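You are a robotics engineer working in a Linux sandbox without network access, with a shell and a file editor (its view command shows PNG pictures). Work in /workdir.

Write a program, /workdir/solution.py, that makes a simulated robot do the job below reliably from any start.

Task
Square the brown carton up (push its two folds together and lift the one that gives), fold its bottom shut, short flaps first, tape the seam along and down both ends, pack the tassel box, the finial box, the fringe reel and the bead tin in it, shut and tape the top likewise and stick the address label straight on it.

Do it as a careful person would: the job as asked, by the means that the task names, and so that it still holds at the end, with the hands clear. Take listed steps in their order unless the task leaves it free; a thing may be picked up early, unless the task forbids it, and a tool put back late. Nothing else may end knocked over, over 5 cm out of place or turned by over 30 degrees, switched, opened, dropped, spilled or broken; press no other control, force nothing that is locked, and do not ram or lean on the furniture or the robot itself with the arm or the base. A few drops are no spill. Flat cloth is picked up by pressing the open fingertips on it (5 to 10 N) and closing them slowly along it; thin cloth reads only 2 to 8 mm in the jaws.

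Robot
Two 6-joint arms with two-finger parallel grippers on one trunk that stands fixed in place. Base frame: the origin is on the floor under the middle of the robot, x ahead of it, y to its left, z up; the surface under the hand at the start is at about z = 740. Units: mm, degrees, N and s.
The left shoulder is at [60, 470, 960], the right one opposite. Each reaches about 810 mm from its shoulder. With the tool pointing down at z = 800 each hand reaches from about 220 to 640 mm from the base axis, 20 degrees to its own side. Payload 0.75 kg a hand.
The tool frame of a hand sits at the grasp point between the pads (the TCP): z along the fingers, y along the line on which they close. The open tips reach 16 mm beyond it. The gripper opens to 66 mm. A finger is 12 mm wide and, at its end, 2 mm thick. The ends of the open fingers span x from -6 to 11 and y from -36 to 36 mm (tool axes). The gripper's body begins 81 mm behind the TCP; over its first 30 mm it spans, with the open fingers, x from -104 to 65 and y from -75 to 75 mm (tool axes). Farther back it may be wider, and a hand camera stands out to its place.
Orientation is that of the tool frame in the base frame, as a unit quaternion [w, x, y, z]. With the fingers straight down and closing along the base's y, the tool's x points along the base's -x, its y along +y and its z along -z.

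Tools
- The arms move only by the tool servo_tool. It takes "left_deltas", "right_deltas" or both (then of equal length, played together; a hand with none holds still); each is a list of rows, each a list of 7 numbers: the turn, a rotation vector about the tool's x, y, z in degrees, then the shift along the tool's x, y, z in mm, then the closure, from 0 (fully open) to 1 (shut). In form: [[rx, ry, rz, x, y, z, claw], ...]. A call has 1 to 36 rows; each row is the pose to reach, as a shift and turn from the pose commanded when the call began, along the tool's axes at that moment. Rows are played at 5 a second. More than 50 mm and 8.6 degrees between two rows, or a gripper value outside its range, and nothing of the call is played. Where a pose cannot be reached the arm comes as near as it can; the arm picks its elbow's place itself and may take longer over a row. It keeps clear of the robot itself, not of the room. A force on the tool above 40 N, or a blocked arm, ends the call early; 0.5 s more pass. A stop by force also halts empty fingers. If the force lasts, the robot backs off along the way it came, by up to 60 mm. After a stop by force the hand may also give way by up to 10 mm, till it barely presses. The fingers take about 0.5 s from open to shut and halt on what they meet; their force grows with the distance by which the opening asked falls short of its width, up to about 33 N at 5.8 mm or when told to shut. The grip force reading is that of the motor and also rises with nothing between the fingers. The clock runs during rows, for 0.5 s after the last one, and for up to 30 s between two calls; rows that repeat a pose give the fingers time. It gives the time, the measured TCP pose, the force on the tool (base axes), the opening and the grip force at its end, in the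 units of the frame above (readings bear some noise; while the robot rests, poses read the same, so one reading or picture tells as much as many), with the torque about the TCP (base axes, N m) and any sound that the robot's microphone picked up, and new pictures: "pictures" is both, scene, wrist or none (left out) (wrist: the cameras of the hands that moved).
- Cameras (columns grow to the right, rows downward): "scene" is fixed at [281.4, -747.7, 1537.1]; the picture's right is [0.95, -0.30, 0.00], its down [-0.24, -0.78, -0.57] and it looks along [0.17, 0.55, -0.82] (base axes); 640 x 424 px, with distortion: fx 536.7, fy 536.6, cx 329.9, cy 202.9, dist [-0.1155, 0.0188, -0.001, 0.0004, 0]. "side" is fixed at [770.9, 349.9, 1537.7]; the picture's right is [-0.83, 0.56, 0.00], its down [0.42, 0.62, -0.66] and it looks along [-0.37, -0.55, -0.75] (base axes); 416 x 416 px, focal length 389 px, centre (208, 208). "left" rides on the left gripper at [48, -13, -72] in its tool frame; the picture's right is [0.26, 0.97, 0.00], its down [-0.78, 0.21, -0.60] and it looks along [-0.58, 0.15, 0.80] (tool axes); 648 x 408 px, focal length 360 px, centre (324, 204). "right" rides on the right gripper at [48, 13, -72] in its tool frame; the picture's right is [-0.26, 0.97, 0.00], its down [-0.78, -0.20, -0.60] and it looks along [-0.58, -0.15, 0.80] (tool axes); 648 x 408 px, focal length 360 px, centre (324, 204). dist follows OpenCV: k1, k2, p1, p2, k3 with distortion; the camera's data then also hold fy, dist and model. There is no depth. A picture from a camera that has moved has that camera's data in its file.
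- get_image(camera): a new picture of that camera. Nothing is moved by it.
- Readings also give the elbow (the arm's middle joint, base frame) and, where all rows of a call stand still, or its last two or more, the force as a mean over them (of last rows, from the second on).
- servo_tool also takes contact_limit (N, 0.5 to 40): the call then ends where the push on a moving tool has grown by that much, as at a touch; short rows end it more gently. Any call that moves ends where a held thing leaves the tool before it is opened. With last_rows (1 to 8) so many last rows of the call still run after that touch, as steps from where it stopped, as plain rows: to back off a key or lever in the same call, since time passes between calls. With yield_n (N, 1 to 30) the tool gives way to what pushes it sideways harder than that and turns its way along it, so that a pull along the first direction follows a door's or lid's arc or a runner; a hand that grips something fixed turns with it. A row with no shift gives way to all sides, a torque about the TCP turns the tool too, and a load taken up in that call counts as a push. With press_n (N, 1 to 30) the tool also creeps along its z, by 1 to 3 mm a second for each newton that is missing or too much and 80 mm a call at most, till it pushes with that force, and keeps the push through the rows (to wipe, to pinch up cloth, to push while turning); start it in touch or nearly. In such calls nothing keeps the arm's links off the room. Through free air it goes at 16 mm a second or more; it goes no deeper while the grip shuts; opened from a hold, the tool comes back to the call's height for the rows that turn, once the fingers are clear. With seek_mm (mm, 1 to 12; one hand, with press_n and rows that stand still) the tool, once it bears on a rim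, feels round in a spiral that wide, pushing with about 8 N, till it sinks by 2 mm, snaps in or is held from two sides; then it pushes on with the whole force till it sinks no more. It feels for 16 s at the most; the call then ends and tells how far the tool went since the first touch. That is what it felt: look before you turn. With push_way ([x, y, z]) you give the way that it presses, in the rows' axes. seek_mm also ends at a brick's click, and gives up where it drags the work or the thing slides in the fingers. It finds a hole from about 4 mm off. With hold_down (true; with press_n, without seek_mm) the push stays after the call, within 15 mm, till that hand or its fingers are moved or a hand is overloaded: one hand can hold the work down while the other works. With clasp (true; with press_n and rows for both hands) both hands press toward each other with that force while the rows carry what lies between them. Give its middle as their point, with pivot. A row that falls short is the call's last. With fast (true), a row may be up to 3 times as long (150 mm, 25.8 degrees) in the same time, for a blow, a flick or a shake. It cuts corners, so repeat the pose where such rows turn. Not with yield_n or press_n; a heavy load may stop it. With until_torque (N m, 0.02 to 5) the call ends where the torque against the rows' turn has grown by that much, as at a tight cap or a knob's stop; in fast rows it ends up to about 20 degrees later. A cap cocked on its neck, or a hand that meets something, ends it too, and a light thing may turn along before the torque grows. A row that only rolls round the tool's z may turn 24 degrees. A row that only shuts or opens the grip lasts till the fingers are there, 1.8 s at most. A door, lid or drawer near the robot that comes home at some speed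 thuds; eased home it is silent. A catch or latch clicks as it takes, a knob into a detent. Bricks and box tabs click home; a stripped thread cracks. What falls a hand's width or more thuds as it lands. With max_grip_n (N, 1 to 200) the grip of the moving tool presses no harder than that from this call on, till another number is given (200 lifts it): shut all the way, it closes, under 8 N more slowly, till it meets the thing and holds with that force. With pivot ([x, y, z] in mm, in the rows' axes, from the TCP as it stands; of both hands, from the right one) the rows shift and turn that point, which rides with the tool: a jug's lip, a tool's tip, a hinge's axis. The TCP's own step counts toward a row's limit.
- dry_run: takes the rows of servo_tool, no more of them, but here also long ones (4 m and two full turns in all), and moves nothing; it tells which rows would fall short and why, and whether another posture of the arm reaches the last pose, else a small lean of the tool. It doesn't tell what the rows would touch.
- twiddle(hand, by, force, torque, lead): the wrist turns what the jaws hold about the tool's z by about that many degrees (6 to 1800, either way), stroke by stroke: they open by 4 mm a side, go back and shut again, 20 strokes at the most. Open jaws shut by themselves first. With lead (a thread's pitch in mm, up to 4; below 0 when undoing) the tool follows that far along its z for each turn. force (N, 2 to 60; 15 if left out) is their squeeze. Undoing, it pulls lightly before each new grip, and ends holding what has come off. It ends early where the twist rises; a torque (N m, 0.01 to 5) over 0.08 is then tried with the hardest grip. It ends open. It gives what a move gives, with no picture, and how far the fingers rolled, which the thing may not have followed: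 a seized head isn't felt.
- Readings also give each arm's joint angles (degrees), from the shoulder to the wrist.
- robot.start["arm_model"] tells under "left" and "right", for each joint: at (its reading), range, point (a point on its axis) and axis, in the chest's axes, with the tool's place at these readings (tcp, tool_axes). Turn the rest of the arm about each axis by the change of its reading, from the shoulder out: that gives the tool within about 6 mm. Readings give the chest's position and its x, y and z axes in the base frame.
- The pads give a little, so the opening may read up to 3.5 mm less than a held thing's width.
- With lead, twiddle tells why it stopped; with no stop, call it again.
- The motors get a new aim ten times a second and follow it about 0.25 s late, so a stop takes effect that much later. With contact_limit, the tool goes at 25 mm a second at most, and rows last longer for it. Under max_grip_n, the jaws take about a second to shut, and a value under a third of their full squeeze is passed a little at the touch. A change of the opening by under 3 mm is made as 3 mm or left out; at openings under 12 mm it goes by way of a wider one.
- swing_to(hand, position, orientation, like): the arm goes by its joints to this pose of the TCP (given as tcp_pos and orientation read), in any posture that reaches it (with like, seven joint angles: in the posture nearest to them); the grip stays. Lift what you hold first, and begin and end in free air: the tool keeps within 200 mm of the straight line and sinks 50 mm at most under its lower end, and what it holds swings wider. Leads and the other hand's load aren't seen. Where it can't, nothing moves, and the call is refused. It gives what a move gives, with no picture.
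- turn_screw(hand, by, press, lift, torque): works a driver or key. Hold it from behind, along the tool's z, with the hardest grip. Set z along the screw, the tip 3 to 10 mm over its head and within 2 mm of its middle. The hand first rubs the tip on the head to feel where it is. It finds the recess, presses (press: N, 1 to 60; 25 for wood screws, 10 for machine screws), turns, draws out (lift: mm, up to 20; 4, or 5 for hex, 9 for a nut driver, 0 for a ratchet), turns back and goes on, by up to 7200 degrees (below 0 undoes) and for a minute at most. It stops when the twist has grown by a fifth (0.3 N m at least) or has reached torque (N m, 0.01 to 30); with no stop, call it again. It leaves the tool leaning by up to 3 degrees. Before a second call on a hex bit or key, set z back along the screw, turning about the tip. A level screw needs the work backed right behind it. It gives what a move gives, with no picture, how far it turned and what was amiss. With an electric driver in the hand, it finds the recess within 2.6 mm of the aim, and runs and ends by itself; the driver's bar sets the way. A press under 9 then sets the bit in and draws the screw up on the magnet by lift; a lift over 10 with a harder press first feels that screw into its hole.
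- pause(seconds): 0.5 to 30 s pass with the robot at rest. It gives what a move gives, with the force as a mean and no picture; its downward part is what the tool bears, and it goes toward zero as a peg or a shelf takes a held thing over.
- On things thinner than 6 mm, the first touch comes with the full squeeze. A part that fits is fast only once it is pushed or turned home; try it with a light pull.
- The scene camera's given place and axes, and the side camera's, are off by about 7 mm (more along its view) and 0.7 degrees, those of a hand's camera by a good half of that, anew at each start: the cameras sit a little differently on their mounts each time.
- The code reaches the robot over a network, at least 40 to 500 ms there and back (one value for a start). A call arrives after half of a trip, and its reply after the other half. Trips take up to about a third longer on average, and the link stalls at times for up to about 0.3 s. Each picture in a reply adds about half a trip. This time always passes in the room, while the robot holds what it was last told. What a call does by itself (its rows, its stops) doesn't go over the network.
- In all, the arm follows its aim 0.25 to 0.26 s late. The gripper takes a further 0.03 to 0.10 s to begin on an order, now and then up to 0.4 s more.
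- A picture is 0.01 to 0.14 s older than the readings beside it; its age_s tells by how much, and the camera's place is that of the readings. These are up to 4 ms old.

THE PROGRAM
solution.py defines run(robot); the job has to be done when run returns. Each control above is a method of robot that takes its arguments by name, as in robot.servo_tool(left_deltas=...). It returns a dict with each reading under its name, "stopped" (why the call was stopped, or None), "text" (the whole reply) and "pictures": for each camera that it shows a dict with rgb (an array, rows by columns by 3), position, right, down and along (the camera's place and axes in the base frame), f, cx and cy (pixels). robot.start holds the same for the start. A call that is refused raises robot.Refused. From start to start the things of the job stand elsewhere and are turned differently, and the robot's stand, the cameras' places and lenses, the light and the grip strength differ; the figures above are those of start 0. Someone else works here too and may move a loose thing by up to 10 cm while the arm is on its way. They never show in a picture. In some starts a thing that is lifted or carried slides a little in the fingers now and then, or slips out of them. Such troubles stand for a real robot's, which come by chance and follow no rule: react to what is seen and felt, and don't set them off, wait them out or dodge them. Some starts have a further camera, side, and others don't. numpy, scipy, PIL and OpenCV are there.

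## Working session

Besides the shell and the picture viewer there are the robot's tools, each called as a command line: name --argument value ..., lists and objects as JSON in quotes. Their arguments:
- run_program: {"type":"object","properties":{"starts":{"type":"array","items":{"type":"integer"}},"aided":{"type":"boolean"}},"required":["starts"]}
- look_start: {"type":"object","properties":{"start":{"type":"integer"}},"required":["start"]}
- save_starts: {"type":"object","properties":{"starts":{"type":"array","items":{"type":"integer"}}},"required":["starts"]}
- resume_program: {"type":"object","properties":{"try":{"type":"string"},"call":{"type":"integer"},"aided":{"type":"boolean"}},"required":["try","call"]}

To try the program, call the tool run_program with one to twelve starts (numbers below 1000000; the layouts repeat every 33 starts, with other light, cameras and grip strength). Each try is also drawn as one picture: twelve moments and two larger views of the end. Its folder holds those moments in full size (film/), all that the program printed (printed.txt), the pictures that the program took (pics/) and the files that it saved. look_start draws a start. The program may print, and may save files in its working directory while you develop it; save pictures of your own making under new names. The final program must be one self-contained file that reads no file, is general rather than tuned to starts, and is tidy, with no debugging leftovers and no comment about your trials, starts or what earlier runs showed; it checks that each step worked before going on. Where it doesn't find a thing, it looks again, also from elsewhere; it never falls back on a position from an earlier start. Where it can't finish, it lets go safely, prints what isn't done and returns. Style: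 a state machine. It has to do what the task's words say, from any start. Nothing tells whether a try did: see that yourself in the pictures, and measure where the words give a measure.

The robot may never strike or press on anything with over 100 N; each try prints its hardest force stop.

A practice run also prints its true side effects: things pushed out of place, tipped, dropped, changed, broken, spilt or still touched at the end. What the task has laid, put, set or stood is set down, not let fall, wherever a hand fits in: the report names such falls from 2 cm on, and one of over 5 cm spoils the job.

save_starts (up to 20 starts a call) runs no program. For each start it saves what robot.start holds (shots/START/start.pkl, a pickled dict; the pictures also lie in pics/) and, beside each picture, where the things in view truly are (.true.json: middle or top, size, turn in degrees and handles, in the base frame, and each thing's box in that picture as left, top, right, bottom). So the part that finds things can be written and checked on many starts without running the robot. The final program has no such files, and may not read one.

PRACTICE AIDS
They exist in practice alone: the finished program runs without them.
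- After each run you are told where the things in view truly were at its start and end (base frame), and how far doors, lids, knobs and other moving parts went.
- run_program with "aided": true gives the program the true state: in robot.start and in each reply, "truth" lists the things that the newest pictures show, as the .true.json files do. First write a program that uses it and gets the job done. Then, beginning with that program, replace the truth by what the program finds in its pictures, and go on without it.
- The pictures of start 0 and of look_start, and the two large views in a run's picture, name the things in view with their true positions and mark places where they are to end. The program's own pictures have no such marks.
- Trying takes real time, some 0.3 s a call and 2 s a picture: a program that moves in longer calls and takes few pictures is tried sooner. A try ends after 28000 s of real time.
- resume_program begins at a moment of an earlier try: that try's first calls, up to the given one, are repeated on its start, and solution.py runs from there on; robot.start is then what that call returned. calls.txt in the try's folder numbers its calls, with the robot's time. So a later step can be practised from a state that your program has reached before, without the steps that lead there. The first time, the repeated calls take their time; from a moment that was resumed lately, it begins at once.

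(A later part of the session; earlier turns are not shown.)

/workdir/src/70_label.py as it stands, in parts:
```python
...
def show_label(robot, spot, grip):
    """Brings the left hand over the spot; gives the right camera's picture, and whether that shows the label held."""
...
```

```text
start 140: the program ran to its end; ended at 828 s after 377 calls; force stops 4, the hardest at 48 N; side effects: none; picture: runs/089_start140/film.png
truly, at the start (base frame, mm): brown carton middle [492.0, -162.0, 742.0], turned -101.0 degrees; tassel box middle [447.0, 123.0, 755.0], turned -85.0 degrees; brown carton inside top [448.0, -154.0, 828.0], turned -101.0 degrees; finial box middle [339.0, 137.0, 757.0], turned 140.0 degrees; fringe reel middle [474.0, 19.0, 759.0], turned -69.0 degrees; bead tin middle [457.0, 229.0, 757.0], turned 92.0 degrees; address label middle [590.0, 80.0, 815.0], turned -90.0 degrees; brown carton front bottom flap middle [400.0, -144.0, 742.0], turned to 0.0 degrees (shut 90.0, open 0.0); brown carton back bottom flap middle [367.0, -311.0, 752.0], turned to 0.0 degrees (shut 90.0, open 0.0); brown carton left bottom flap middle [411.0, -111.0, 749.0], turned to 0.0 degrees (shut 90.0, open 0.0); brown carton right bottom flap middle [364.0, -346.0, 745.0], turned to -0.0 degrees (shut 90.0, open 0.0); brown carton left wall middle [499.0, -128.0, 749.0], turned to 2.0 degrees (shut 90.0, open 0.0); brown carton back wall middle [459.0, -329.0, 752.0], turned to 178.0 degrees (shut 90.0, open 0.0); brown carton right wall middle [453.0, -364.0, 745.0], turned to 2.0 degrees (shut 90.0, open 0.0); brown carton front top flap middle [584.0, -180.0, 742.0], turned to 0.0 degrees (shut 90.0, open 0.0); brown carton left top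 flap middle [587.0, -145.0, 749.0], turned to 0.0 degrees (shut 90.0, open 0.0)
truly, at the end (base frame, mm): brown carton middle [449.0, -94.0, 792.0], turned -41.0 degrees; tassel box middle [423.0, -126.0, 762.0], turned -46.0 degrees; brown carton inside top [392.0, -160.0, 748.0], turned -41.0 degrees; finial box middle [366.0, -187.0, 763.0], turned 137.0 degrees; fringe reel middle [423.0, -125.0, 796.0], turned -55.0 degrees; bead tin middle [368.0, -185.0, 797.0], turned 81.0 degrees; address label middle [409.0, -119.0, 845.0], turned -131.0 degrees; brown carton left top flap middle [330.0, -107.0, 838.0], turned to 91.2 degrees (shut 90.0, open 0.0); brown carton back top flap middle [360.0, -190.0, 843.0], turned to 90.3 degrees (shut 90.0, open 0.0); brown carton right top flap middle [450.0, -209.0, 839.0], turned to 90.0 degrees (shut 90.0, open 0.0); brown carton front top flap middle [420.0, -127.0, 843.0], turned to 90.3 degrees (shut 90.0, open 0.0); brown carton left wall middle [298.0, -78.0, 792.0], turned to 91.3 degrees (shut 90.0, open 0.0); brown carton back wall middle [331.0, -222.0, 792.0], turned to 88.7 degrees (shut 90.0, open 0.0); brown carton right wall middle [482.0, -239.0, 792.0], turned to 91.3 degrees (shut 90.0, open 0.0); red tape gun middle [510.0, -583.0, 769.0], turned 4.0 degrees; brown carton left bottom flap middle [330.0, -107.0, 745.0], turned to 89.7 degrees (shut 90.0, open 0.0)
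truly, parts that move: brown carton front bottom flap turns from 90 (shut) to 0 (open) degrees: 0 at the start, 0 to 90.3 on the way, 90 at the end; brown carton back bottom flap turns from 90 (shut) to 0 (open) degrees: 0 at the start, 0 to 90.3 on the way, 90 at the end; brown carton left bottom flap turns from 90 (shut) to 0 (open) degrees: 0 at the start, 0 to 167.4 on the way, 89.7 at the end; brown carton right bottom flap turns from 90 (shut) to 0 (open) degrees: -0 at the start, -0 to 159.2 on the way, 89.7 at the end; brown carton left wall turns from 90 (shut) to 0 (open) degrees: 2 at the start, 2 to 135 on the way, 91.3 at the end; brown carton back wall turns from 90 (shut) to 0 (open) degrees: 178 at the start, 45 to 178 on the way, 88.7 at the end; brown carton right wall turns from 90 (shut) to 0 (open) degrees: 2 at the start, 2 to 135 on the way, 91.3 at the end; brown carton front top flap turns from 90 (shut) to 0 (open) degrees: 0 at the start, 0 to 90.3 on the way, 90.3 at the end

start 141: the program ran to its end; ended at 959 s after 387 calls; force stops 0; side effects: none; picture: runs/089_start141/film.png
truly, at the start (base frame, mm): tassel box middle [414.0, -39.0, 755.0], turned 142.0 degrees; brown carton inside top [510.0, -288.0, 828.0], turned -81.0 degrees; finial box middle [413.0, 156.0, 757.0], turned -126.0 degrees; fringe reel middle [323.0, 133.0, 759.0], turned -106.0 degrees; bead tin middle [548.0, 14.0, 757.0], turned 92.0 degrees; address label middle [629.0, -56.0, 815.0], turned -92.0 degrees; brown carton front bottom flap middle [462.0, -296.0, 742.0], turned to 0.0 degrees (shut 90.0, open 0.0); brown carton left bottom flap middle [460.0, -260.0, 749.0], turned to 0.0 degrees (shut 90.0, open 0.0); brown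 carton back bottom flap middle [487.0, -464.0, 752.0], turned to 0.0 degrees (shut 90.0, open 0.0); brown carton left wall middle [549.0, -247.0, 749.0], turned to 2.0 degrees (shut 90.0, open 0.0); brown carton back wall middle [580.0, -449.0, 752.0], turned to 178.0 degrees (shut 90.0, open 0.0); brown carton right bottom flap middle [497.0, -498.0, 745.0], turned to -0.0 degrees (shut 90.0, open 0.0); brown carton right wall middle [585.0, -484.0, 745.0], turned to 2.0 degrees (shut 90.0, open 0.0); brown carton left top flap middle [638.0, -233.0, 749.0], turned to 0.0 degrees (shut 90.0, open 0.0); brown carton front top flap middle [647.0, -267.0, 742.0], turned to 0.0 degrees (shut 90.0, open 0.0); brown carton back top flap middle [673.0, -435.0, 752.0], turned to 0.0 degrees (shut 90.0, open 0.0)
truly, at the end (base frame, mm): brown carton middle [451.0, -140.0, 792.0], turned -48.0 degrees; tassel box middle [415.0, -170.0, 762.0], turned 129.0 degrees; brown carton inside top [387.0, -198.0, 748.0], turned -48.0 degrees; finial box middle [358.0, -221.0, 764.0], turned -49.0 degrees; fringe reel middle [418.0, -166.0, 796.0], turned -142.0 degrees; address label middle [409.0, -159.0, 845.0], turned -138.0 degrees; brown carton left top flap middle [332.0, -139.0, 838.0], turned to 91.9 degrees (shut 90.0, open 0.0); brown carton right top flap middle [439.0, -254.0, 839.0], turned to 90.0 degrees (shut 90.0, open 0.0); brown carton back top flap middle [352.0, -224.0, 843.0], turned to 90.3 degrees (shut 90.0, open 0.0); brown carton left wall middle [304.0, -106.0, 792.0], turned to 91.5 degrees (shut 90.0, open 0.0); brown carton front top flap middle [420.0, -169.0, 843.0], turned to 90.3 degrees (shut 90.0, open 0.0); brown carton right wall middle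 [467.0, -287.0, 792.0], turned to 91.5 degrees (shut 90.0, open 0.0); brown carton back wall middle [320.0, -253.0, 792.0], turned to 88.5 degrees (shut 90.0, open 0.0); brown carton left bottom flap middle [332.0, -139.0, 745.0], turned to 89.7 degrees (shut 90.0, open 0.0); brown carton right bottom flap middle [439.0, -254.0, 745.0], turned to 89.7 degrees (shut 90.0, open 0.0); red tape gun middle [551.0, -687.0, 769.0], turned 22.0 degrees
truly, parts that move: brown carton front bottom flap turns from 90 (shut) to 0 (open) degrees: 0 at the start, 0 to 90.3 on the way, 90 at the end; brown carton left bottom flap turns from 90 (shut) to 0 (open) degrees: 0 at the start, 0 to 167.4 on the way, 89.7 at the end; brown carton back bottom flap turns from 90 (shut) to 0 (open) degrees: 0 at the start, 0 to 90.3 on the way, 90 at the end; brown carton left wall turns from 90 (shut) to 0 (open) degrees: 2 at the start, 2 to 135 on the way, 91.5 at the end; brown carton back wall turns from 90 (shut) to 0 (open) degrees: 178 at the start, 45 to 178 on the way, 88.5 at the end; brown carton right bottom flap turns from 90 (shut) to 0 (open) degrees: -0 at the start, -0 to 158.9 on the way, 89.7 at the end; brown carton right wall turns from 90 (shut) to 0 (open) degrees: 2 at the start, 2 to 135 on the way, 91.5 at the end; brown carton left top flap turns from 90 (shut) to 0 (open) degrees: 0 at the start, -0.4 to 167.6 on the way, 91.9 at the end

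start 142: the program ran to its end; ended at 942 s after 354 calls; force stops 0; side effects: none; picture: runs/089_start142/film.png
truly, at the start (base frame, mm): brown carton middle [485.0, -165.0, 742.0], turned -90.0 degrees; tassel box middle [346.0, 2.0, 755.0], turned -172.0 degrees; brown carton inside top [440.0, -165.0, 828.0], turned -90.0 degrees; finial box middle [375.0, 125.0, 757.0], turned 3.0 degrees; fringe reel middle [489.0, -3.0, 759.0], turned 93.0 degrees; bead tin middle [409.0, 202.0, 757.0], turned -25.0 degrees; address label middle [590.0, 80.0, 815.0], turned -90.0 degrees; brown carton front bottom flap middle [391.0, -165.0, 742.0], turned to 0.0 degrees (shut 90.0, open 0.0); brown carton left bottom flap middle [395.0, -130.0, 749.0], turned to 0.0 degrees (shut 90.0, open 0.0); brown carton back bottom flap middle [391.0, -335.0, 752.0], turned to 0.0 degrees (shut 90.0, open 0.0); brown carton left wall middle [485.0, -130.0, 749.0], turned to 2.0 degrees (shut 90.0, open 0.0); brown carton right bottom flap middle [395.0, -370.0, 745.0], turned to -0.0 degrees (shut 90.0, open 0.0); brown carton back wall middle [485.0, -335.0, 752.0], turned to 178.0 degrees (shut 90.0, open 0.0); brown carton right wall middle [485.0, -370.0, 745.0], turned to 2.0 degrees (shut 90.0, open 0.0); brown carton left top flap middle [575.0, -130.0, 749.0], turned to 0.0 degrees (shut 90.0, open 0.0); brown carton front top flap middle [579.0, -165.0, 742.0], turned to 0.0 degrees (shut 90.0, open 0.0)
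truly, at the end (base frame, mm): brown carton middle [449.0, -95.0, 792.0], turned -43.0 degrees; tassel box middle [417.0, -127.0, 762.0], turned 135.0 degrees; brown carton inside top [390.0, -158.0, 748.0], turned -43.0 degrees; finial box middle [363.0, -187.0, 763.0], turned -42.0 degrees; fringe reel middle [421.0, -120.0, 796.0], turned 110.0 degrees; address label middle [408.0, -120.0, 845.0], turned -133.0 degrees; brown carton left top flap middle [330.0, -104.0, 838.0], turned to 92.1 degrees (shut 90.0, open 0.0); brown carton right top flap middle [447.0, -209.0, 839.0], turned to 90.0 degrees (shut 90.0, open 0.0); brown carton back top flap middle [357.0, -187.0, 843.0], turned to 90.3 degrees (shut 90.0, open 0.0); brown carton front top flap middle [420.0, -126.0, 843.0], turned to 90.3 degrees (shut 90.0, open 0.0); brown carton left wall middle [299.0, -74.0, 792.0], turned to 91.7 degrees (shut 90.0, open 0.0); brown carton back wall middle [328.0, -219.0, 792.0], turned to 88.3 degrees (shut 90.0, open 0.0); brown carton right wall middle [478.0, -240.0, 792.0], turned to 91.7 degrees (shut 90.0, open 0.0); red tape gun middle [512.0, -587.0, 769.0], turned 5.0 degrees; label feeder middle [616.0, 80.0, 777.0], turned -90.0 degrees; brown carton left bottom flap middle [330.0, -104.0, 745.0], turned to 89.7 degrees (shut 90.0, open 0.0)
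truly, parts that move: brown carton front bottom flap turns from 90 (shut) to 0 (open) degrees: 0 at the start, -0.1 to 90.3 on the way, 90 at the end; brown carton left bottom flap turns from 90 (shut) to 0 (open) degrees: 0 at the start, 0 to 167.3 on the way, 89.7 at the end; brown carton back bottom flap turns from 90 (shut) to 0 (open) degrees: 0 at the start, 0 to 90.3 on the way, 90 at the end; brown carton left wall turns from 90 (shut) to 0 (open) degrees: 2 at the start, 2 to 135 on the way, 91.7 at the end; brown carton right bottom flap turns from 90 (shut) to 0 (open) degrees: -0 at the start, -0 to 159 on the way, 89.7 at the end; brown carton back wall turns from 90 (shut) to 0 (open) degrees: 178 at the start, 45 to 178 on the way, 88.3 at the end; brown carton right wall turns from 90 (shut) to 0 (open) degrees: 2 at the start, 2 to 135 on the way, 91.7 at the end; brown carton left top flap turns from 90 (shut) to 0 (open) degrees: 0 at the start, 0 to 167.8 on the way, 92.1 at the end

start 143: the program ran to its end; ended at 846 s after 358 calls; force stops 0; side effects: none; picture: runs/089_start143/film.png
truly, at the start (base frame, mm): brown carton middle [362.0, -247.0, 742.0], turned -94.0 degrees; tassel box middle [318.0, 35.0, 755.0], turned -85.0 degrees; brown carton inside top [318.0, -245.0, 828.0], turned -94.0 degrees; finial box middle [367.0, 208.0, 757.0], turned 102.0 degrees; fringe reel middle [466.0, -31.0, 759.0], turned -88.0 degrees; bead tin middle [419.0, 108.0, 757.0], turned 124.0 degrees; address label middle [574.0, 25.0, 815.0], turned -71.0 degrees; brown carton left wall middle [365.0, -212.0, 749.0], turned to 2.0 degrees (shut 90.0, open 0.0); brown carton left top flap middle [454.0, -218.0,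 749.0], turned to 0.0 degrees (shut 90.0, open 0.0); brown carton front top flap middle [456.0, -253.0, 742.0], turned to 0.0 degrees (shut 90.0, open 0.0); brown carton left bottom flap middle [275.0, -207.0, 749.0], turned to 0.0 degrees (shut 90.0, open 0.0); brown carton front bottom flap middle [269.0, -241.0, 742.0], turned to 0.0 degrees (shut 90.0, open 0.0); brown carton back wall middle [352.0, -417.0, 752.0], turned to 178.0 degrees (shut 90.0, open 0.0); brown carton back top flap middle [445.0, -423.0, 752.0], turned to 0.0 degrees (shut 90.0, open 0.0); brown carton back bottom flap middle [258.0, -411.0, 752.0], turned to 0.0 degrees (shut 90.0, open 0.0); brown carton right wall middle [349.0, -452.0, 745.0], turned to 2.0 degrees (shut 90.0, open 0.0)
truly, at the end (base frame, mm): brown carton middle [450.0, -147.0, 792.0], turned -49.0 degrees; tassel box middle [416.0, -182.0, 762.0], turned -55.0 degrees; brown carton inside top [385.0, -204.0, 748.0], turned -49.0 degrees; finial box middle [357.0, -230.0, 763.0], turned 131.0 degrees; fringe reel middle [421.0, -173.0, 796.0], turned -91.0 degrees; bead tin middle [358.0, -228.0, 797.0], turned 120.0 degrees; address label middle [409.0, -169.0, 845.0], turned -139.0 degrees; brown carton left top flap middle [331.0, -144.0, 838.0], turned to 91.1 degrees (shut 90.0, open 0.0); brown carton right top flap middle [436.0, -261.0, 839.0], turned to 90.0 degrees (shut 90.0, open 0.0); brown carton left wall middle [303.0, -111.0, 792.0], turned to 91.2 degrees (shut 90.0, open 0.0); brown carton back top flap middle [350.0, -230.0, 843.0], turned to 90.2 degrees (shut 90.0, open 0.0); brown carton front top flap middle [418.0, -175.0, 843.0], turned to 90.3 degrees (shut 90.0, open 0.0); brown carton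 right wall middle [464.0, -294.0, 792.0], turned to 91.3 degrees (shut 90.0, open 0.0); brown carton back wall middle [317.0, -258.0, 792.0], turned to 88.7 degrees (shut 90.0, open 0.0); label feeder middle [598.0, 33.0, 777.0], turned -71.0 degrees; brown carton left bottom flap middle [331.0, -144.0, 745.0], turned to 89.7 degrees (shut 90.0, open 0.0)
truly, parts that move: brown carton left wall turns from 90 (shut) to 0 (open) degrees: 2 at the start, 2 to 135 on the way, 91.2 at the end; brown carton left top flap turns from 90 (shut) to 0 (open) degrees: 0 at the start, 0 to 167.2 on the way, 91.1 at the end; brown carton front top flap turns from 90 (shut) to 0 (open) degrees: 0 at the start, 0 to 90.3 on the way, 90.3 at the end; brown carton left bottom flap turns from 90 (shut) to 0 (open) degrees: 0 at the start, 0 to 168.1 on the way, 89.7 at the end; brown carton front bottom flap turns from 90 (shut) to 0 (open) degrees: 0 at the start, 0 to 90.3 on the way, 90 at the end; brown carton back wall turns from 90 (shut) to 0 (open) degrees: 178 at the start, 45 to 178 on the way, 88.7 at the end; brown carton back top flap turns from 90 (shut) to 0 (open) degrees: 0 at the start, -4.7 to 90.3 on the way, 90.2 at the end; brown carton back bottom flap turns from 90 (shut) to 0 (open) degrees: 0 at the start, 0 to 90.3 on the way, 90 at the end

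start 144: the program ran to its end; ended at 864 s after 348 calls; force stops 0; side effects: none; picture: runs/089_start144/film.png
truly, at the start (base frame, mm): brown carton middle [435.0, -215.0, 742.0], turned -90.0 degrees; tassel box middle [320.0, -10.0, 755.0], turned -2.0 degrees; brown carton inside top [390.0, -215.0, 828.0], turned -90.0 degrees; finial box middle [325.0, 75.0, 757.0], turned 3.0 degrees; fringe reel middle [303.0, 159.0, 759.0], turned -68.0 degrees; bead tin middle [405.0, 177.0, 757.0], turned 175.0 degrees; address label middle [540.0, 30.0, 815.0], turned -90.0 degrees; brown carton back wall middle [435.0, -385.0, 752.0], turned to 178.0 degrees (shut 90.0, open 0.0); brown carton left wall middle [435.0, -180.0, 749.0], turned to 2.0 degrees (shut 90.0, open 0.0); brown carton back top flap middle [529.0, -385.0, 752.0], turned to 0.0 degrees (shut 90.0, open 0.0); brown carton front top flap middle [529.0, -215.0, 742.0], turned to 0.0 degrees (shut 90.0, open 0.0); brown carton left top flap middle [525.0, -180.0, 749.0], turned to 0.0 degrees (shut 90.0, open 0.0); brown carton back bottom flap middle [341.0, -385.0, 752.0], turned to 0.0 degrees (shut 90.0, open 0.0); brown carton front bottom flap middle [341.0, -215.0, 742.0], turned to 0.0 degrees (shut 90.0, open 0.0); brown carton left bottom flap middle [345.0, -180.0, 749.0], turned to 0.0 degrees (shut 90.0, open 0.0); leaflet middle [794.0, -300.0, 873.0], turned -90.0 degrees
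truly, at the end (base frame, mm): brown carton middle [446.0, -96.0, 792.0], turned -44.0 degrees; tassel box middle [420.0, -124.0, 762.0], turned -54.0 degrees; brown carton inside top [386.0, -159.0, 748.0], turned -44.0 degrees; fringe reel middle [417.0, -121.0, 796.0], turned -65.0 degrees; bead tin middle [357.0, -185.0, 797.0], turned 178.0 degrees; address label middle [404.0, -121.0, 845.0], turned -133.0 degrees; brown carton left top flap middle [327.0, -104.0, 838.0], turned to 91.5 degrees (shut 90.0, open 0.0); brown carton right top flap middle [442.0, -211.0, 839.0], turned to 90.0 degrees (shut 90.0, open 0.0); brown carton back top flap middle [353.0, -187.0, 843.0], turned to 90.3 degrees (shut 90.0, open 0.0); brown carton front top flap middle [416.0, -127.0, 843.0], turned to 90.3 degrees (shut 90.0, open 0.0); brown carton left wall middle [297.0, -73.0, 792.0], turned to 91.4 degrees (shut 90.0, open 0.0); brown carton back wall middle [323.0, -218.0, 792.0], turned to 88.6 degrees (shut 90.0, open 0.0); brown carton right wall middle [472.0, -242.0, 792.0], turned to 91.4 degrees (shut 90.0, open 0.0); label feeder middle [566.0, 30.0, 777.0], turned -90.0 degrees; red tape gun middle [460.0, -637.0, 769.0], turned 4.0 degrees; brown carton left bottom flap middle [327.0, -104.0, 745.0], turned to 89.7 degrees (shut 90.0, open 0.0)
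truly, parts that move: brown carton back wall turns from 90 (shut) to 0 (open) degrees: 178 at the start, 45 to 178 on the way, 88.6 at the end; brown carton left wall turns from 90 (shut) to 0 (open) degrees: 2 at the start, 2 to 135 on the way, 91.4 at the end; brown carton back top flap turns from 90 (shut) to 0 (open) degrees: 0 at the start, -4.3 to 90.3 on the way, 90.3 at the end; brown carton front top flap turns from 90 (shut) to 0 (open) degrees: 0 at the start, 0 to 90.3 on the way, 90.3 at the end; brown carton left top flap turns from 90 (shut) to 0 (open) degrees: 0 at the start, 0 to 167.4 on the way, 91.5 at the end; brown carton back bottom flap turns from 90 (shut) to 0 (open) degrees: 0 at the start, 0 to 90.3 on the way, 90 at the end; brown carton front bottom flap turns from 90 (shut) to 0 (open) degrees: 0 at the start, 0 to 90.3 on the way, 90 at the end; brown carton left bottom flap turns from 90 (shut) to 0 (open) degrees: 0 at the start, 0 to 167.6 on the way, 89.7 at the end

start 145: the program ran to its end; ended at 823 s after 342 calls; force stops 0; side effects: none; picture: runs/089_start145/film.png
truly, at the start (base frame, mm): brown carton middle [443.0, -169.0, 742.0], turned -89.0 degrees; tassel box middle [393.0, 243.0, 755.0], turned -72.0 degrees; brown carton inside top [398.0, -169.0, 828.0], turned -89.0 degrees; finial box middle [361.0, 32.0, 757.0], turned -76.0 degrees; fringe reel middle [445.0, 4.0, 759.0], turned -127.0 degrees; bead tin middle [447.0, 101.0, 757.0], turned -93.0 degrees; address label middle [576.0, 50.0, 815.0], turned -71.0 degrees; brown carton left bottom flap middle [352.0, -135.0, 749.0], turned to 0.0 degrees (shut 90.0, open 0.0); brown carton front bottom flap middle [349.0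, -170.0, 742.0], turned to 0.0 degrees (shut 90.0, open 0.0); brown carton left wall middle [442.0, -134.0, 749.0], turned to 2.0 degrees (shut 90.0, open 0.0); brown carton back bottom flap middle [351.0, -340.0, 752.0], turned to 0.0 degrees (shut 90.0, open 0.0); brown carton back wall middle [444.0, -339.0, 752.0], turned to 178.0 degrees (shut 90.0, open 0.0); brown carton left top flap middle [532.0, -133.0, 749.0], turned to 0.0 degrees (shut 90.0, open 0.0); brown carton front top flap middle [536.0, -168.0, 742.0], turned to 0.0 degrees (shut 90.0, open 0.0); label feeder middle [601.0, 58.0, 777.0], turned -71.0 degrees; brown carton back top flap middle [538.0, -338.0, 752.0], turned to 0.0 degrees (shut 90.0, open 0.0)
truly, at the end (base frame, mm): brown carton middle [452.0, -93.0, 792.0], turned -42.0 degrees; tassel box middle [419.0, -128.0, 762.0], turned -46.0 degrees; brown carton inside top [393.0, -157.0, 748.0], turned -42.0 degrees; fringe reel middle [418.0, -122.0, 796.0], turned -127.0 degrees; bead tin middle [364.0, -183.0, 799.0], turned -86.0 degrees; address label middle [413.0, -117.0, 845.0], turned -132.0 degrees; brown carton left top flap middle [332.0, -103.0, 838.0], turned to 92.0 degrees (shut 90.0, open 0.0); brown carton right top flap middle [450.0, -208.0, 839.0], turned to 90.0 degrees (shut 90.0, open 0.0); brown carton back top flap middle [360.0, -186.0, 843.0], turned to 90.3 degrees (shut 90.0, open 0.0); brown carton front top flap middle [422.0, -125.0, 843.0], turned to 90.3 degrees (shut 90.0, open 0.0); brown carton left wall middle [301.0, -73.0, 792.0], turned to 91.7 degrees (shut 90.0, open 0.0); brown carton back wall middle [330.0, -218.0, 792.0], turned to 88.3 degrees (shut 90.0, open 0.0); brown carton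 right wall middle [481.0, -238.0, 792.0], turned to 91.7 degrees (shut 90.0, open 0.0); label feeder middle [600.0, 58.0, 777.0], turned -71.0 degrees; red tape gun middle [539.0, -607.0, 769.0], turned 23.0 degrees; brown carton left bottom flap middle [332.0, -103.0, 745.0], turned to 89.7 degrees (shut 90.0, open 0.0)
truly, parts that move: brown carton left bottom flap turns from 90 (shut) to 0 (open) degrees: 0 at the start, 0 to 167.4 on the way, 89.7 at the end; brown carton front bottom flap turns from 90 (shut) to 0 (open) degrees: 0 at the start, 0 to 90.3 on the way, 90 at the end; brown carton left wall turns from 90 (shut) to 0 (open) degrees: 2 at the start, 2 to 135 on the way, 91.7 at the end; brown carton back bottom flap turns from 90 (shut) to 0 (open) degrees: 0 at the start, 0 to 90.3 on the way, 90 at the end; brown carton back wall turns from 90 (shut) to 0 (open) degrees: 178 at the start, 45 to 178 on the way, 88.3 at the end; brown carton left top flap turns from 90 (shut) to 0 (open) degrees: 0 at the start, 0 to 167.6 on the way, 92 at the end; brown carton front top flap turns from 90 (shut) to 0 (open) degrees: 0 at the start, 0 to 90.3 on the way, 90.3 at the end; brown carton back top flap turns from 90 (shut) to 0 (open) degrees: 0 at the start, -2.9 to 90.3 on the way, 90.3 at the end

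start 146: the program ran to its end; ended at 816 s after 352 calls; force stops 0; side effects: none; picture: runs/089_start146/film.png
truly, at the start (base frame, mm): brown carton middle [402.0, -228.0, 742.0], turned -81.0 degrees; tassel box middle [303.0, -23.0, 755.0], turned -83.0 degrees; brown carton inside top [358.0, -236.0, 828.0], turned -81.0 degrees; finial box middle [299.0, 90.0, 757.0], turned -127.0 degrees; fringe reel middle [419.0, -32.0, 759.0], turned 16.0 degrees; bead tin middle [392.0, 109.0, 757.0], turned -77.0 degrees; address label middle [541.0, 40.0, 815.0], turned -122.0 degrees; brown carton left wall middle [396.0, -194.0, 749.0], turned to 2.0 degrees (shut 90.0, open 0.0); brown carton left bottom flap middle [308.0, -208.0, 749.0], turned to 0.0 degrees (shut 90.0, open 0.0); brown carton front bottom flap middle [310.0, -244.0, 742.0], turned to 0.0 degrees (shut 90.0, open 0.0); brown carton left top flap middle [485.0, -179.0, 749.0], turned to 0.0 degrees (shut 90.0, open 0.0); brown carton back wall middle [430.0, -396.0, 752.0], turned to 178.0 degrees (shut 90.0, open 0.0); brown carton front top flap middle [495.0, -213.0, 742.0], turned to 0.0 degrees (shut 90.0, open 0.0); brown carton back bottom flap middle [337.0, -411.0, 752.0], turned to 0.0 degrees (shut 90.0, open 0.0); brown carton back top flap middle [522.0, -381.0, 752.0], turned to 0.0 degrees (shut 90.0, open 0.0); brown carton right wall middle [436.0, -431.0, 745.0], turned to 2.0 degrees (shut 90.0, open 0.0)
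truly, at the end (base frame, mm): brown carton middle [454.0, -98.0, 792.0], turned -46.0 degrees; tassel box middle [418.0, -135.0, 762.0], turned -47.0 degrees; brown carton inside top [392.0, -158.0, 748.0], turned -46.0 degrees; finial box middle [362.0, -187.0, 763.0], turned -48.0 degrees; fringe reel middle [421.0, -126.0, 796.0], turned 31.0 degrees; bead tin middle [362.0, -184.0, 797.0], turned -78.0 degrees; address label middle [411.0, -121.0, 845.0], turned -135.0 degrees; brown carton left top flap middle [335.0, -102.0, 838.0], turned to 91.0 degrees (shut 90.0, open 0.0); brown carton right top flap middle [446.0, -213.0, 839.0], turned to 90.0 degrees (shut 90.0, open 0.0); brown carton left wall middle [305.0, -70.0, 792.0], turned to 91.1 degrees (shut 90.0, open 0.0); brown carton back top flap middle [358.0, -187.0, 843.0], turned to 90.2 degrees (shut 90.0, open 0.0); brown carton front top flap middle [423.0, -128.0, 843.0], turned to 90.3 degrees (shut 90.0, open 0.0); red tape gun middle [490.0, -590.0, 769.0], turned 28.0 degrees; brown carton right wall middle [475.0, -245.0, 792.0], turned to 91.1 degrees (shut 90.0, open 0.0); brown carton back wall middle [327.0, -217.0, 792.0], turned to 88.9 degrees (shut 90.0, open 0.0); label feeder middle [563.0, 26.0, 777.0], turned -122.0 degrees
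truly, parts that move: brown carton left wall turns from 90 (shut) to 0 (open) degrees: 2 at the start, 2 to 134.9 on the way, 91.1 at the end; brown carton left bottom flap turns from 90 (shut) to 0 (open) degrees: 0 at the start, 0 to 167.5 on the way, 89.7 at the end; brown carton front bottom flap turns from 90 (shut) to 0 (open) degrees: 0 at the start, 0 to 90.3 on the way, 90 at the end; brown carton left top flap turns from 90 (shut) to 0 (open) degrees: 0 at the start, 0 to 167 on the way, 91 at the end; brown carton back wall turns from 90 (shut) to 0 (open) degrees: 178 at the start, 45.1 to 178 on the way, 88.9 at the end; brown carton front top flap turns from 90 (shut) to 0 (open) degrees: 0 at the start, 0 to 90.3 on the way, 90.3 at the end; brown carton back bottom flap turns from 90 (shut) to 0 (open) degrees: 0 at the start, 0 to 90.3 on the way, 90 at the end; brown carton back top flap turns from 90 (shut) to 0 (open) degrees: 0 at the start, -2.4 to 90.3 on the way, 90.2 at the end

start 147: the program ran to its end; ended at 839 s after 357 calls; force stops 0; side effects: none; picture: runs/089_start147/film.png
truly, at the start (base frame, mm): brown carton middle [516.0, -202.0, 742.0], turned -85.0 degrees; tassel box middle [286.0, 12.0, 755.0], turned 88.0 degrees; brown carton inside top [472.0, -206.0, 828.0], turned -85.0 degrees; finial box middle [379.0, 65.0, 757.0], turned 19.0 degrees; fringe reel middle [445.0, -22.0, 759.0], turned -8.0 degrees; bead tin middle [445.0, 197.0, 757.0], turned -27.0 degrees; address label middle [573.0, 31.0, 815.0], turned -83.0 degrees; brown carton back bottom flap middle [437.0, -380.0, 752.0], turned to 0.0 degrees (shut 90.0, open 0.0); brown carton right bottom flap middle [444.0, -414.0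, 745.0], turned to -0.0 degrees (shut 90.0, open 0.0); brown carton back wall middle [531.0, -372.0, 752.0], turned to 178.0 degrees (shut 90.0, open 0.0); brown carton front bottom flap middle [423.0, -210.0, 742.0], turned to 0.0 degrees (shut 90.0, open 0.0); brown carton right wall middle [533.0, -407.0, 745.0], turned to 2.0 degrees (shut 90.0, open 0.0); brown carton left bottom flap middle [424.0, -175.0, 749.0], turned to 0.0 degrees (shut 90.0, open 0.0); brown carton left wall middle [513.0, -167.0, 749.0], turned to 2.0 degrees (shut 90.0, open 0.0); brown carton back top flap middle [624.0, -364.0, 752.0], turned to 0.0 degrees (shut 90.0, open 0.0); brown carton right top flap middle [623.0, -399.0, 745.0], turned to -0.0 degrees (shut 90.0, open 0.0)
truly, at the end (base frame, mm): brown carton middle [453.0, -98.0, 792.0], turned -45.0 degrees; tassel box middle [426.0, -123.0, 762.0], turned 127.0 degrees; brown carton inside top [391.0, -159.0, 748.0], turned -45.0 degrees; finial box middle [363.0, -186.0, 763.0], turned -46.0 degrees; fringe reel middle [426.0, -122.0, 796.0], turned -58.0 degrees; bead tin middle [362.0, -182.0, 797.0], turned -43.0 degrees; address label middle [411.0, -121.0, 845.0], turned -134.0 degrees; brown carton left top flap middle [334.0, -103.0, 838.0], turned to 91.0 degrees (shut 90.0, open 0.0); brown carton right top flap middle [446.0, -213.0, 839.0], turned to 90.0 degrees (shut 90.0, open 0.0); brown carton back top flap middle [358.0, -188.0, 843.0], turned to 90.3 degrees (shut 90.0, open 0.0); brown carton front top flap middle [422.0, -129.0, 843.0], turned to 90.3 degrees (shut 90.0, open 0.0); brown carton left wall middle [304.0, -72.0, 792.0], turned to 91.2 degrees (shut 90.0, open 0.0); brown carton back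 wall middle [327.0, -218.0, 792.0], turned to 88.8 degrees (shut 90.0, open 0.0); brown carton right wall middle [476.0, -244.0, 792.0], turned to 91.2 degrees (shut 90.0, open 0.0); label feeder middle [599.0, 34.0, 777.0], turned -83.0 degrees; red tape gun middle [508.0, -641.0, 769.0], turned 8.0 degrees
truly, parts that move: brown carton back bottom flap turns from 90 (shut) to 0 (open) degrees: 0 at the start, 0 to 90.3 on the way, 90 at the end; brown carton right bottom flap turns from 90 (shut) to 0 (open) degrees: -0 at the start, -0 to 158.7 on the way, 89.7 at the end; brown carton back wall turns from 90 (shut) to 0 (open) degrees: 178 at the start, 45 to 178 on the way, 88.8 at the end; brown carton front bottom flap turns from 90 (shut) to 0 (open) degrees: 0 at the start, 0 to 90.3 on the way, 90 at the end; brown carton right wall turns from 90 (shut) to 0 (open) degrees: 2 at the start, 2 to 135 on the way, 91.2 at the end; brown carton left bottom flap turns from 90 (shut) to 0 (open) degrees: 0 at the start, 0 to 167.3 on the way, 89.7 at the end; brown carton left wall turns from 90 (shut) to 0 (open) degrees: 2 at the start, 2 to 135 on the way, 91.2 at the end; brown carton back top flap turns from 90 (shut) to 0 (open) degrees: 0 at the start, -3.7 to 90.3 on the way, 90.3 at the end

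start 148: the program ran to its end; ended at 120 s after 66 calls; force stops 0; side effects: none; picture: runs/089_start148/film.png
truly, at the start (base frame, mm): brown carton middle [361.0, -197.0, 742.0], turned -76.0 degrees; tassel box middle [317.0, 7.0, 755.0], turned 57.0 degrees; brown carton inside top [318.0, -208.0, 828.0], turned -76.0 degrees; finial box middle [318.0, 140.0, 757.0], turned -17.0 degrees; fringe reel middle [426.0, 39.0, 759.0], turned -143.0 degrees; bead tin middle [419.0, 237.0, 757.0], turned -19.0 degrees; address label middle [559.0, 98.0, 815.0], turned -79.0 degrees; brown carton left wall middle [353.0, -163.0, 749.0], turned to 2.0 degrees (shut 90.0, open 0.0); label feeder middle [584.0, 103.0, 777.0], turned -79.0 degrees; brown carton left bottom flap middle [265.0, -185.0, 749.0], turned to 0.0 degrees (shut 90.0, open 0.0); brown carton front bottom flap middle [270.0, -220.0, 742.0], turned to 0.0 degrees (shut 90.0, open 0.0); brown carton left top flap middle [440.0, -141.0, 749.0], turned to 0.0 degrees (shut 90.0, open 0.0); brown carton front top flap middle [452.0, -175.0, 742.0], turned to 0.0 degrees (shut 90.0, open 0.0); brown carton back wall middle [402.0, -362.0, 752.0], turned to 178.0 degrees (shut 90.0, open 0.0); brown carton back bottom flap middle [311.0, -385.0, 752.0], turned to 0.0 degrees (shut 90.0, open 0.0); brown carton back top flap middle [493.0, -339.0, 752.0], turned to 0.0 degrees (shut 90.0, open 0.0)
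truly, at the end (base frame, mm): brown carton middle [361.0, -197.0, 742.0], turned -76.0 degrees; tassel box middle [317.0, 7.0, 755.0], turned 57.0 degrees; brown carton inside top [318.0, -208.0, 828.0], turned -76.0 degrees; finial box middle [328.0, 191.0, 757.0], turned -46.0 degrees; fringe reel middle [393.0, -18.0, 766.0], turned 155.0 degrees; bead tin middle [419.0, 237.0, 757.0], turned -19.0 degrees; address label middle [559.0, 98.0, 815.0], turned -79.0 degrees; brown carton left wall middle [353.0, -163.0, 749.0], turned to 2.0 degrees (shut 90.0, open 0.0); brown carton left top flap middle [440.0, -141.0, 749.0], turned to 0.0 degrees (shut 90.0, open 0.0); brown carton left bottom flap middle [265.0, -185.0, 749.0], turned to 0.0 degrees (shut 90.0, open 0.0); brown carton front top flap middle [452.0, -175.0, 742.0], turned to 0.0 degrees (shut 90.0, open 0.0); brown carton front bottom flap middle [270.0, -220.0, 742.0], turned to 0.0 degrees (shut 90.0, open 0.0); brown carton back wall middle [402.0, -362.0, 752.0], turned to 178.0 degrees (shut 90.0, open 0.0); brown carton back top flap middle [493.0, -339.0, 752.0], turned to 0.0 degrees (shut 90.0, open 0.0); brown carton back bottom flap middle [311.0, -385.0, 752.0], turned to 0.0 degrees (shut 90.0, open 0.0); brown carton right wall middle [410.0, -396.0, 745.0], turned to 2.0 degrees (shut 90.0, open 0.0)
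truly, parts that move: brown carton left wall turns from 90 (shut) to 0 (open) degrees: 2 at the start, 2 to 2 on the way, 2 at the end; brown carton left bottom flap turns from 90 (shut) to 0 (open) degrees: 0 at the start, 0 to 0 on the way, 0 at the end; brown carton front bottom flap turns from 90 (shut) to 0 (open) degrees: 0 at the start, 0 to 0 on the way, 0 at the end; brown carton left top flap turns from 90 (shut) to 0 (open) degrees: 0 at the start, 0 to 0 on the way, 0 at the end; brown carton front top flap turns from 90 (shut) to 0 (open) degrees: 0 at the start, 0 to 0 on the way, 0 at the end; brown carton back wall turns from 90 (shut) to 0 (open) degrees: 178 at the start, 178 to 178 on the way, 178 at the end; brown carton back bottom flap turns from 90 (shut) to 0 (open) degrees: 0 at the start, 0 to 0 on the way, 0 at the end; brown carton back top flap turns from 90 (shut) to 0 (open) degrees: 0 at the start, 0 to 0 on the way, 0 at the end
```

```bash
cd /workdir; cat > ev.sh <<'EOF'
#!/bin/bash
# ev.sh glob : the unusual lines of each run's log
for d in runs/$1; do echo "-- ${d##*/} $(grep -c '' $d/ck.txt) states; $(grep -o 'END t=[0-9]*\|CRASH\|LIMIT\|STOPPED' $d/log.txt)"; grep '^\[' $d/log.txt | grep -v "== \|see [a-z ]*\[\|is_shut True\|feel_handle\|calibrated\|show_label.*True\|fold_short_flaps True\|'heard\|tape_seam True\|tape_share \(1.0\|0.[0-3]\)\|job is done\|END t=\|CRASH" | cut -c1-${2:-170} | head -${3:-14}; done
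EOF
chmod +x ev.sh; ./ev.sh '089_*'; grep -v "'heard" runs/089_start148/log.txt | cut -c1-200 | head -30
```

```text
-- 089_start137 37 states; CRASH
[200]    see carton NOT FOUND off None cpu0.8 ? None
-- 089_start138 31 states; CRASH
[175]    see carton NOT FOUND off None cpu0.8 ? None
-- 089_start139 33 states; CRASH
[173]    see carton NOT FOUND off None cpu0.8 ? None
-- 089_start140 38 states; CRASH
[37]    ! ['hover'] ['stopped in row 4 (left hand): the force on the tool passed its limit at 40 N (the readings are from after the stop); the commanded pose is now the m
[37] make_room: stopped in row 4 (left hand): the force on the tool passed its limit at 40 N (the readings are from after the stop); the commanded pose is now the measure
[182]    see carton NOT FOUND off None cpu0.8 ? None
[190]    ! ['pick'] ['stopped in row 5 (left hand): the force on the tool passed its limit at 48 N (the readings are from after the stop); the commanded pose is now the m
[190] pack: stopped in row 5 (left hand): the force on the tool passed its limit at 48 N (the readings are from after the stop); the commanded pose is now the measured on
[198]    ! ['pick'] ['stopped in row 5 (left hand): the force on the tool passed its limit at 40 N (the readings are from after the stop); the commanded pose is now the m
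[198] pack: stopped in row 5 (left hand): the force on the tool passed its limit at 40 N (the readings are from after the stop); the commanded pose is now the measured on
[206]    ! ['pick'] ['stopped in row 5 (left hand): the force on the tool passed its limit at 40 N (the readings are from after the stop); the commanded pose is now the m
[206] pack: stopped in row 5 (left hand): the force on the tool passed its limit at 40 N (the readings are from after the stop); the commanded pose is now the measured on
-- 089_start141 40 states; CRASH
[221]    see carton NOT FOUND off None cpu0.9 ? None
-- 089_start142 35 states; CRASH
[196]    see carton NOT FOUND off None cpu0.8 ? None
-- 089_start143 35 states; CRASH
[186]    see carton NOT FOUND off None cpu0.8 ? None
-- 089_start144 36 states; CRASH
[190]    see carton NOT FOUND off None cpu0.7 ? None
-- 089_start145 34 states; CRASH
[184]    see carton NOT FOUND off None cpu0.9 ? None
-- 089_start146 35 states; CRASH
[198]    see carton NOT FOUND off None cpu0.8 ? None
-- 089_start147 37 states; CRASH
[198]    see carton NOT FOUND off None cpu0.8 ? None
-- 089_start148 4 states; CRASH
[39] make_room: the fringe reel is not between the fingers
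[46]    see fringe reel NOT FOUND off None cpu0.1 
[48]    see fringe reel NOT FOUND off None cpu0.1 
[50]    see fringe reel NOT FOUND off None cpu0.1 
[52]    see fringe reel NOT FOUND off None cpu0.1 
[54]    see fringe reel NOT FOUND off None cpu0.1 
[56]    see fringe reel NOT FOUND off None cpu0.1 
[58]    see fringe reel NOT FOUND off None cpu0.1 
[60]    see fringe reel NOT FOUND off None cpu0.1 
[62]    see fringe reel NOT FOUND off None cpu0.1 
[64]    see fringe reel NOT FOUND off None cpu0.1 
[66]    see fringe reel NOT FOUND off None cpu0.1 
[66] make_room: the fringe reel is nowhere to be seen
[0] == survey bottom t=0
[23]    calibrated cpu17 {'carton': None, 'label': None, 'tape gun': None, 'tassel box': None, 'fringe reel': None, 'finial box': None, 'bead tin': None}
[23] == make_room bottom t=33
[26]    see finial box [317.1 142.9 163.3] off None cpu0.0 
[34] == make_room bottom t=73
[36]    see fringe reel [426.3  43.2  -0. ] off None cpu0.0 
[39] make_room: the fringe reel is not between the fingers
[44] == make_room bottom t=91
[46]    see fringe reel NOT FOUND off None cpu0.1 
[48]    see fringe reel NOT FOUND off None cpu0.1 
[50]    see fringe reel NOT FOUND off None cpu0.1 
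[52]    see fringe reel NOT FOUND off None cpu0.1 
[54]    see fringe reel NOT FOUND off None cpu0.1 
[56]    see fringe reel NOT FOUND off None cpu0.1 
[58]    see fringe reel NOT FOUND off None cpu0.1 
[60]    see fringe reel NOT FOUND off None cpu0.1 
[62]    see fringe reel NOT FOUND off None cpu0.1 
[64]    see fringe reel NOT FOUND off None cpu0.1 
[66]    see fringe reel NOT FOUND off None cpu0.1 
[66] make_room: the fringe reel is nowhere to be seen
[66] CRASH mands(arms, rows)
  File "solution.py", line 454, in commands
    shift, angle = np.max([before[name][0].apart(after[name][0]) for name in after], axis=0)
                   ~~~~~~^^^^^^^^^^^^^^^^^^^^^^^^^^^^^^^^^^^^^^^^^^^^^^^^^^^^^^^^^^^^^^^^^^^
    return _wrapreduction(a, np.maximum, 'max', axis, None, out,
                          keepdims=keepdims, initial=initial, where=where)
    return ufunc.reduce(obj, axis, dtype, out, **passkwargs)
           ~~~~~~~~~~~~^^^^^^^^^^^^^^^^^^^^^^^^^^^^^^^^^^^^^
```

```bash
cd /workdir && cat src/60_goods.py; cat pic.py | head -20; python3 pic.py 089_start148 26 36 46 48
```

```text
# ---------------------------------------------------------------- the goods

GENTLE_GRIP, FULL_GRIP = 12, 200
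HOLD_DEPTH = 25.0  # how far the fingertips reach down a good's sides
HOLD_LEAN = 15.0
FLOOR = TABLE + 2 * CARD
STOWAGE = {"tassel box": (38, 19, None),  # mm across the carton, the tilt it goes in with, and what it stands on
           "finial box": (-37, -18, None),
           "fringe reel": (45, 23, "tassel box"),
           "bead tin": (-38, -18, "finial box")}


def good_way(name, place, above=0.0, gap=None, lean=HOLD_LEAN):
    return Way(place @ tip_at((0, 0, GOODS[name][2] - HOLD_DEPTH + above), aim(0, lean)), gap=gap)


class Hold:
    """A good in one hand's fingers, which lean along it."""

    def __init__(self, robot, name, arm, lean):
        self.robot, self.name, self.arm, self.lean = robot, name, arm, lean
        self.tries = 0  # at setting it down

    def way(self, place, above=0.0, gap=None):
        return good_way(self.name, place, above, gap, self.lean)

    def turns(self, place):
        """The good's place, turned in each way in which the hand can take it."""
        length, width, _ = GOODS[self.name]
        return [place @ Pose((0, 0, 0), rot_z(angle)) for angle in range(0, 360, 180 if length > width else 15)]

    def ease(self, place):
        """Over 0 if the joints have room and the hand is clear of the neighbours."""
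        arm = self.arm
        track = max(arm.postures([self.way(place, above).pose for above in (0, 65)]), key=lambda track: track[0][4])
        free = self.robot.clearance(arm, track[0], leave_out=(self.name, "table"))
        return min(arm.track_room(track) - 5, np.abs(track[:, 4]).min() - 5, free, 15)

    def best_turn(self, place):
        outward = azimuth(place.p - self.arm.shoulder)
        return max(self.turns(place), key=lambda turned: self.ease(turned) - abs(wrap(turned.yaw - outward)) / 30)

    def hover(self, place):
        place = self.best_turn(place)
        self.robot.travel(**{self.arm.name: [self.way(place, 65, OPENING), self.way(place)]})

    def pick(self, place):
        """Takes the good from under the hand and lifts it a little."""
        robot, arm = self.robot, self.arm
        length, width, height = GOODS[self.name]
        place = min(self.turns(place), key=lambda turned: self.way(turned).pose.apart(arm.aimed)[1])
        robot.go(arm, self.way(place, 40), self.way(place), speed=70)
        robot.move({arm.name: Way(gap=0)}, {"rows": 5}, max_grip_n=GENTLE_GRIP)
        if not -11 < arm.gap - width < 4:
            let_go(robot, arm, OPENING)
            raise Trouble(f"the {self.name} is not between the fingers")
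        arm.held = arm.gap
        arm.carried = np.array([(x, 0, TIP - HOLD_DEPTH + height / 2, width * 0.6) for x in (-length / 4, length / 4)])
        robot.go(arm, self.way(place, 60), speed=100)

    def put(self, place):
        """Sets the good down, unless something is felt in the way."""
        robot, arm, place = self.robot, self.arm, self.best_turn(place)
        robot.travel(**{arm.name: [self.way(place, 55), self.way(place)]})
        robot.move({arm.name: self.way(place, 16)}, {"rows": 1}, speed=60)
        free = arm.lag[2] < 9
        if free:
            robot.go(arm, self.way(place, -2), speed=30)
            let_go(robot, arm, OPENING)
        robot.go(arm, self.way(place, 65), speed=100)
        if not free:
            raise Trouble(f"something lies where the {self.name} is to go")

    @property
    def fit_to_stow(self):
        return self.arm is self.robot.left and self.lean == HOLD_LEAN


def hold_for(robot, name, place):
    """The hold that a good is stowed in, or else one that reaches it."""
    holds = [Hold(robot, name, arm, lean) for arm in (robot.left, robot.right) for lean in (HOLD_LEAN, 25, 35)]
    return max(holds, key=lambda hold: min(hold.ease(hold.best_turn(place)), 0))


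def let_go(robot, arm, gap):
    arm.empty()
    arm.gap_goal = arm.gap
    robot.move({arm.name: Way(gap=gap)}, {"rows": 3}, max_grip_n=FULL_GRIP)


def stow(robot, name, stance, inward):
    """Sets the good that is held into the carton.

    A box on either side and a round good on each box leave the short flaps room to be bent down inside.
    The hand is nearly as wide as the carton, so it keeps to the middle and tilts the good to its side.
    """
    def way(above):
        return good_way(name, place.shifted(above * UP), lean=HOLD_LEAN + above * 0.07)

    arm, (across, tilt, under) = robot.left, STOWAGE[name]
    floor = Pose((*stance[:2], FLOOR), rot_z(stance[3] + 180))
    level = (GOODS[under][2] if under else 0) + GOODS[name][1] / 2 * cos_sin(abs(tilt))[1]
    place = floor @ Pose((0, across - np.sign(across) * inward, level), rot_x(tilt))
    column = [way(above) for above in np.linspace(215 - level, 12, 5)]
    try:
        robot.travel(left=column)
        robot.go(arm, *column[1:], speed=90)
        if arm.lag[2] < 8:
            robot.go(arm, way(-2), speed=30)
            let_go(robot, arm, arm.gap + 14)
    except Slip:
        if (np.abs(floor.inverse()(arm.pose.p)[:2]) > (80, 55)).any():
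            raise
        let_go(robot, arm, 40)
        column = [way for way in column if way.pose.p[2] > arm.pose.p[2] - 5]
    robot.go(arm, *column[::-1], speed=120)
    if arm.held:
        raise Trouble(f"something keeps the {name} from going down into the carton")
# pic.py RUN call.. [-c cols] [-s scale]: montage of the pictures taken at these calls -> v/m.png
import sys,glob,re; from mont import mont
def files(run):
    calls=[int(l.split()[0]) for l in open(f'/workdir/runs/{run}/calls.txt') if 'get_image' in l]
    f=sorted((x for x in glob.glob(f'/workdir/runs/{run}/pics/*.png') if not x.split('/')[-1].startswith('000')),key=lambda x:int(x.split('/')[-1].split('_')[0]))
    return dict(zip(calls[-len(f):],f))
if __name__=='__main__':
    a=sys.argv[1:]; cols,sc=2,1.0; out=[]
    while a:
        x=a.pop(0)
        if x=='-c': cols=int(a.pop(0))
        elif x=='-s': sc=float(a.pop(0))
        elif 'start' in x: F=files(x)
        else: out.append(F[int(x)])
    mont('/workdir/v/m.png',out,cols,sc)
```

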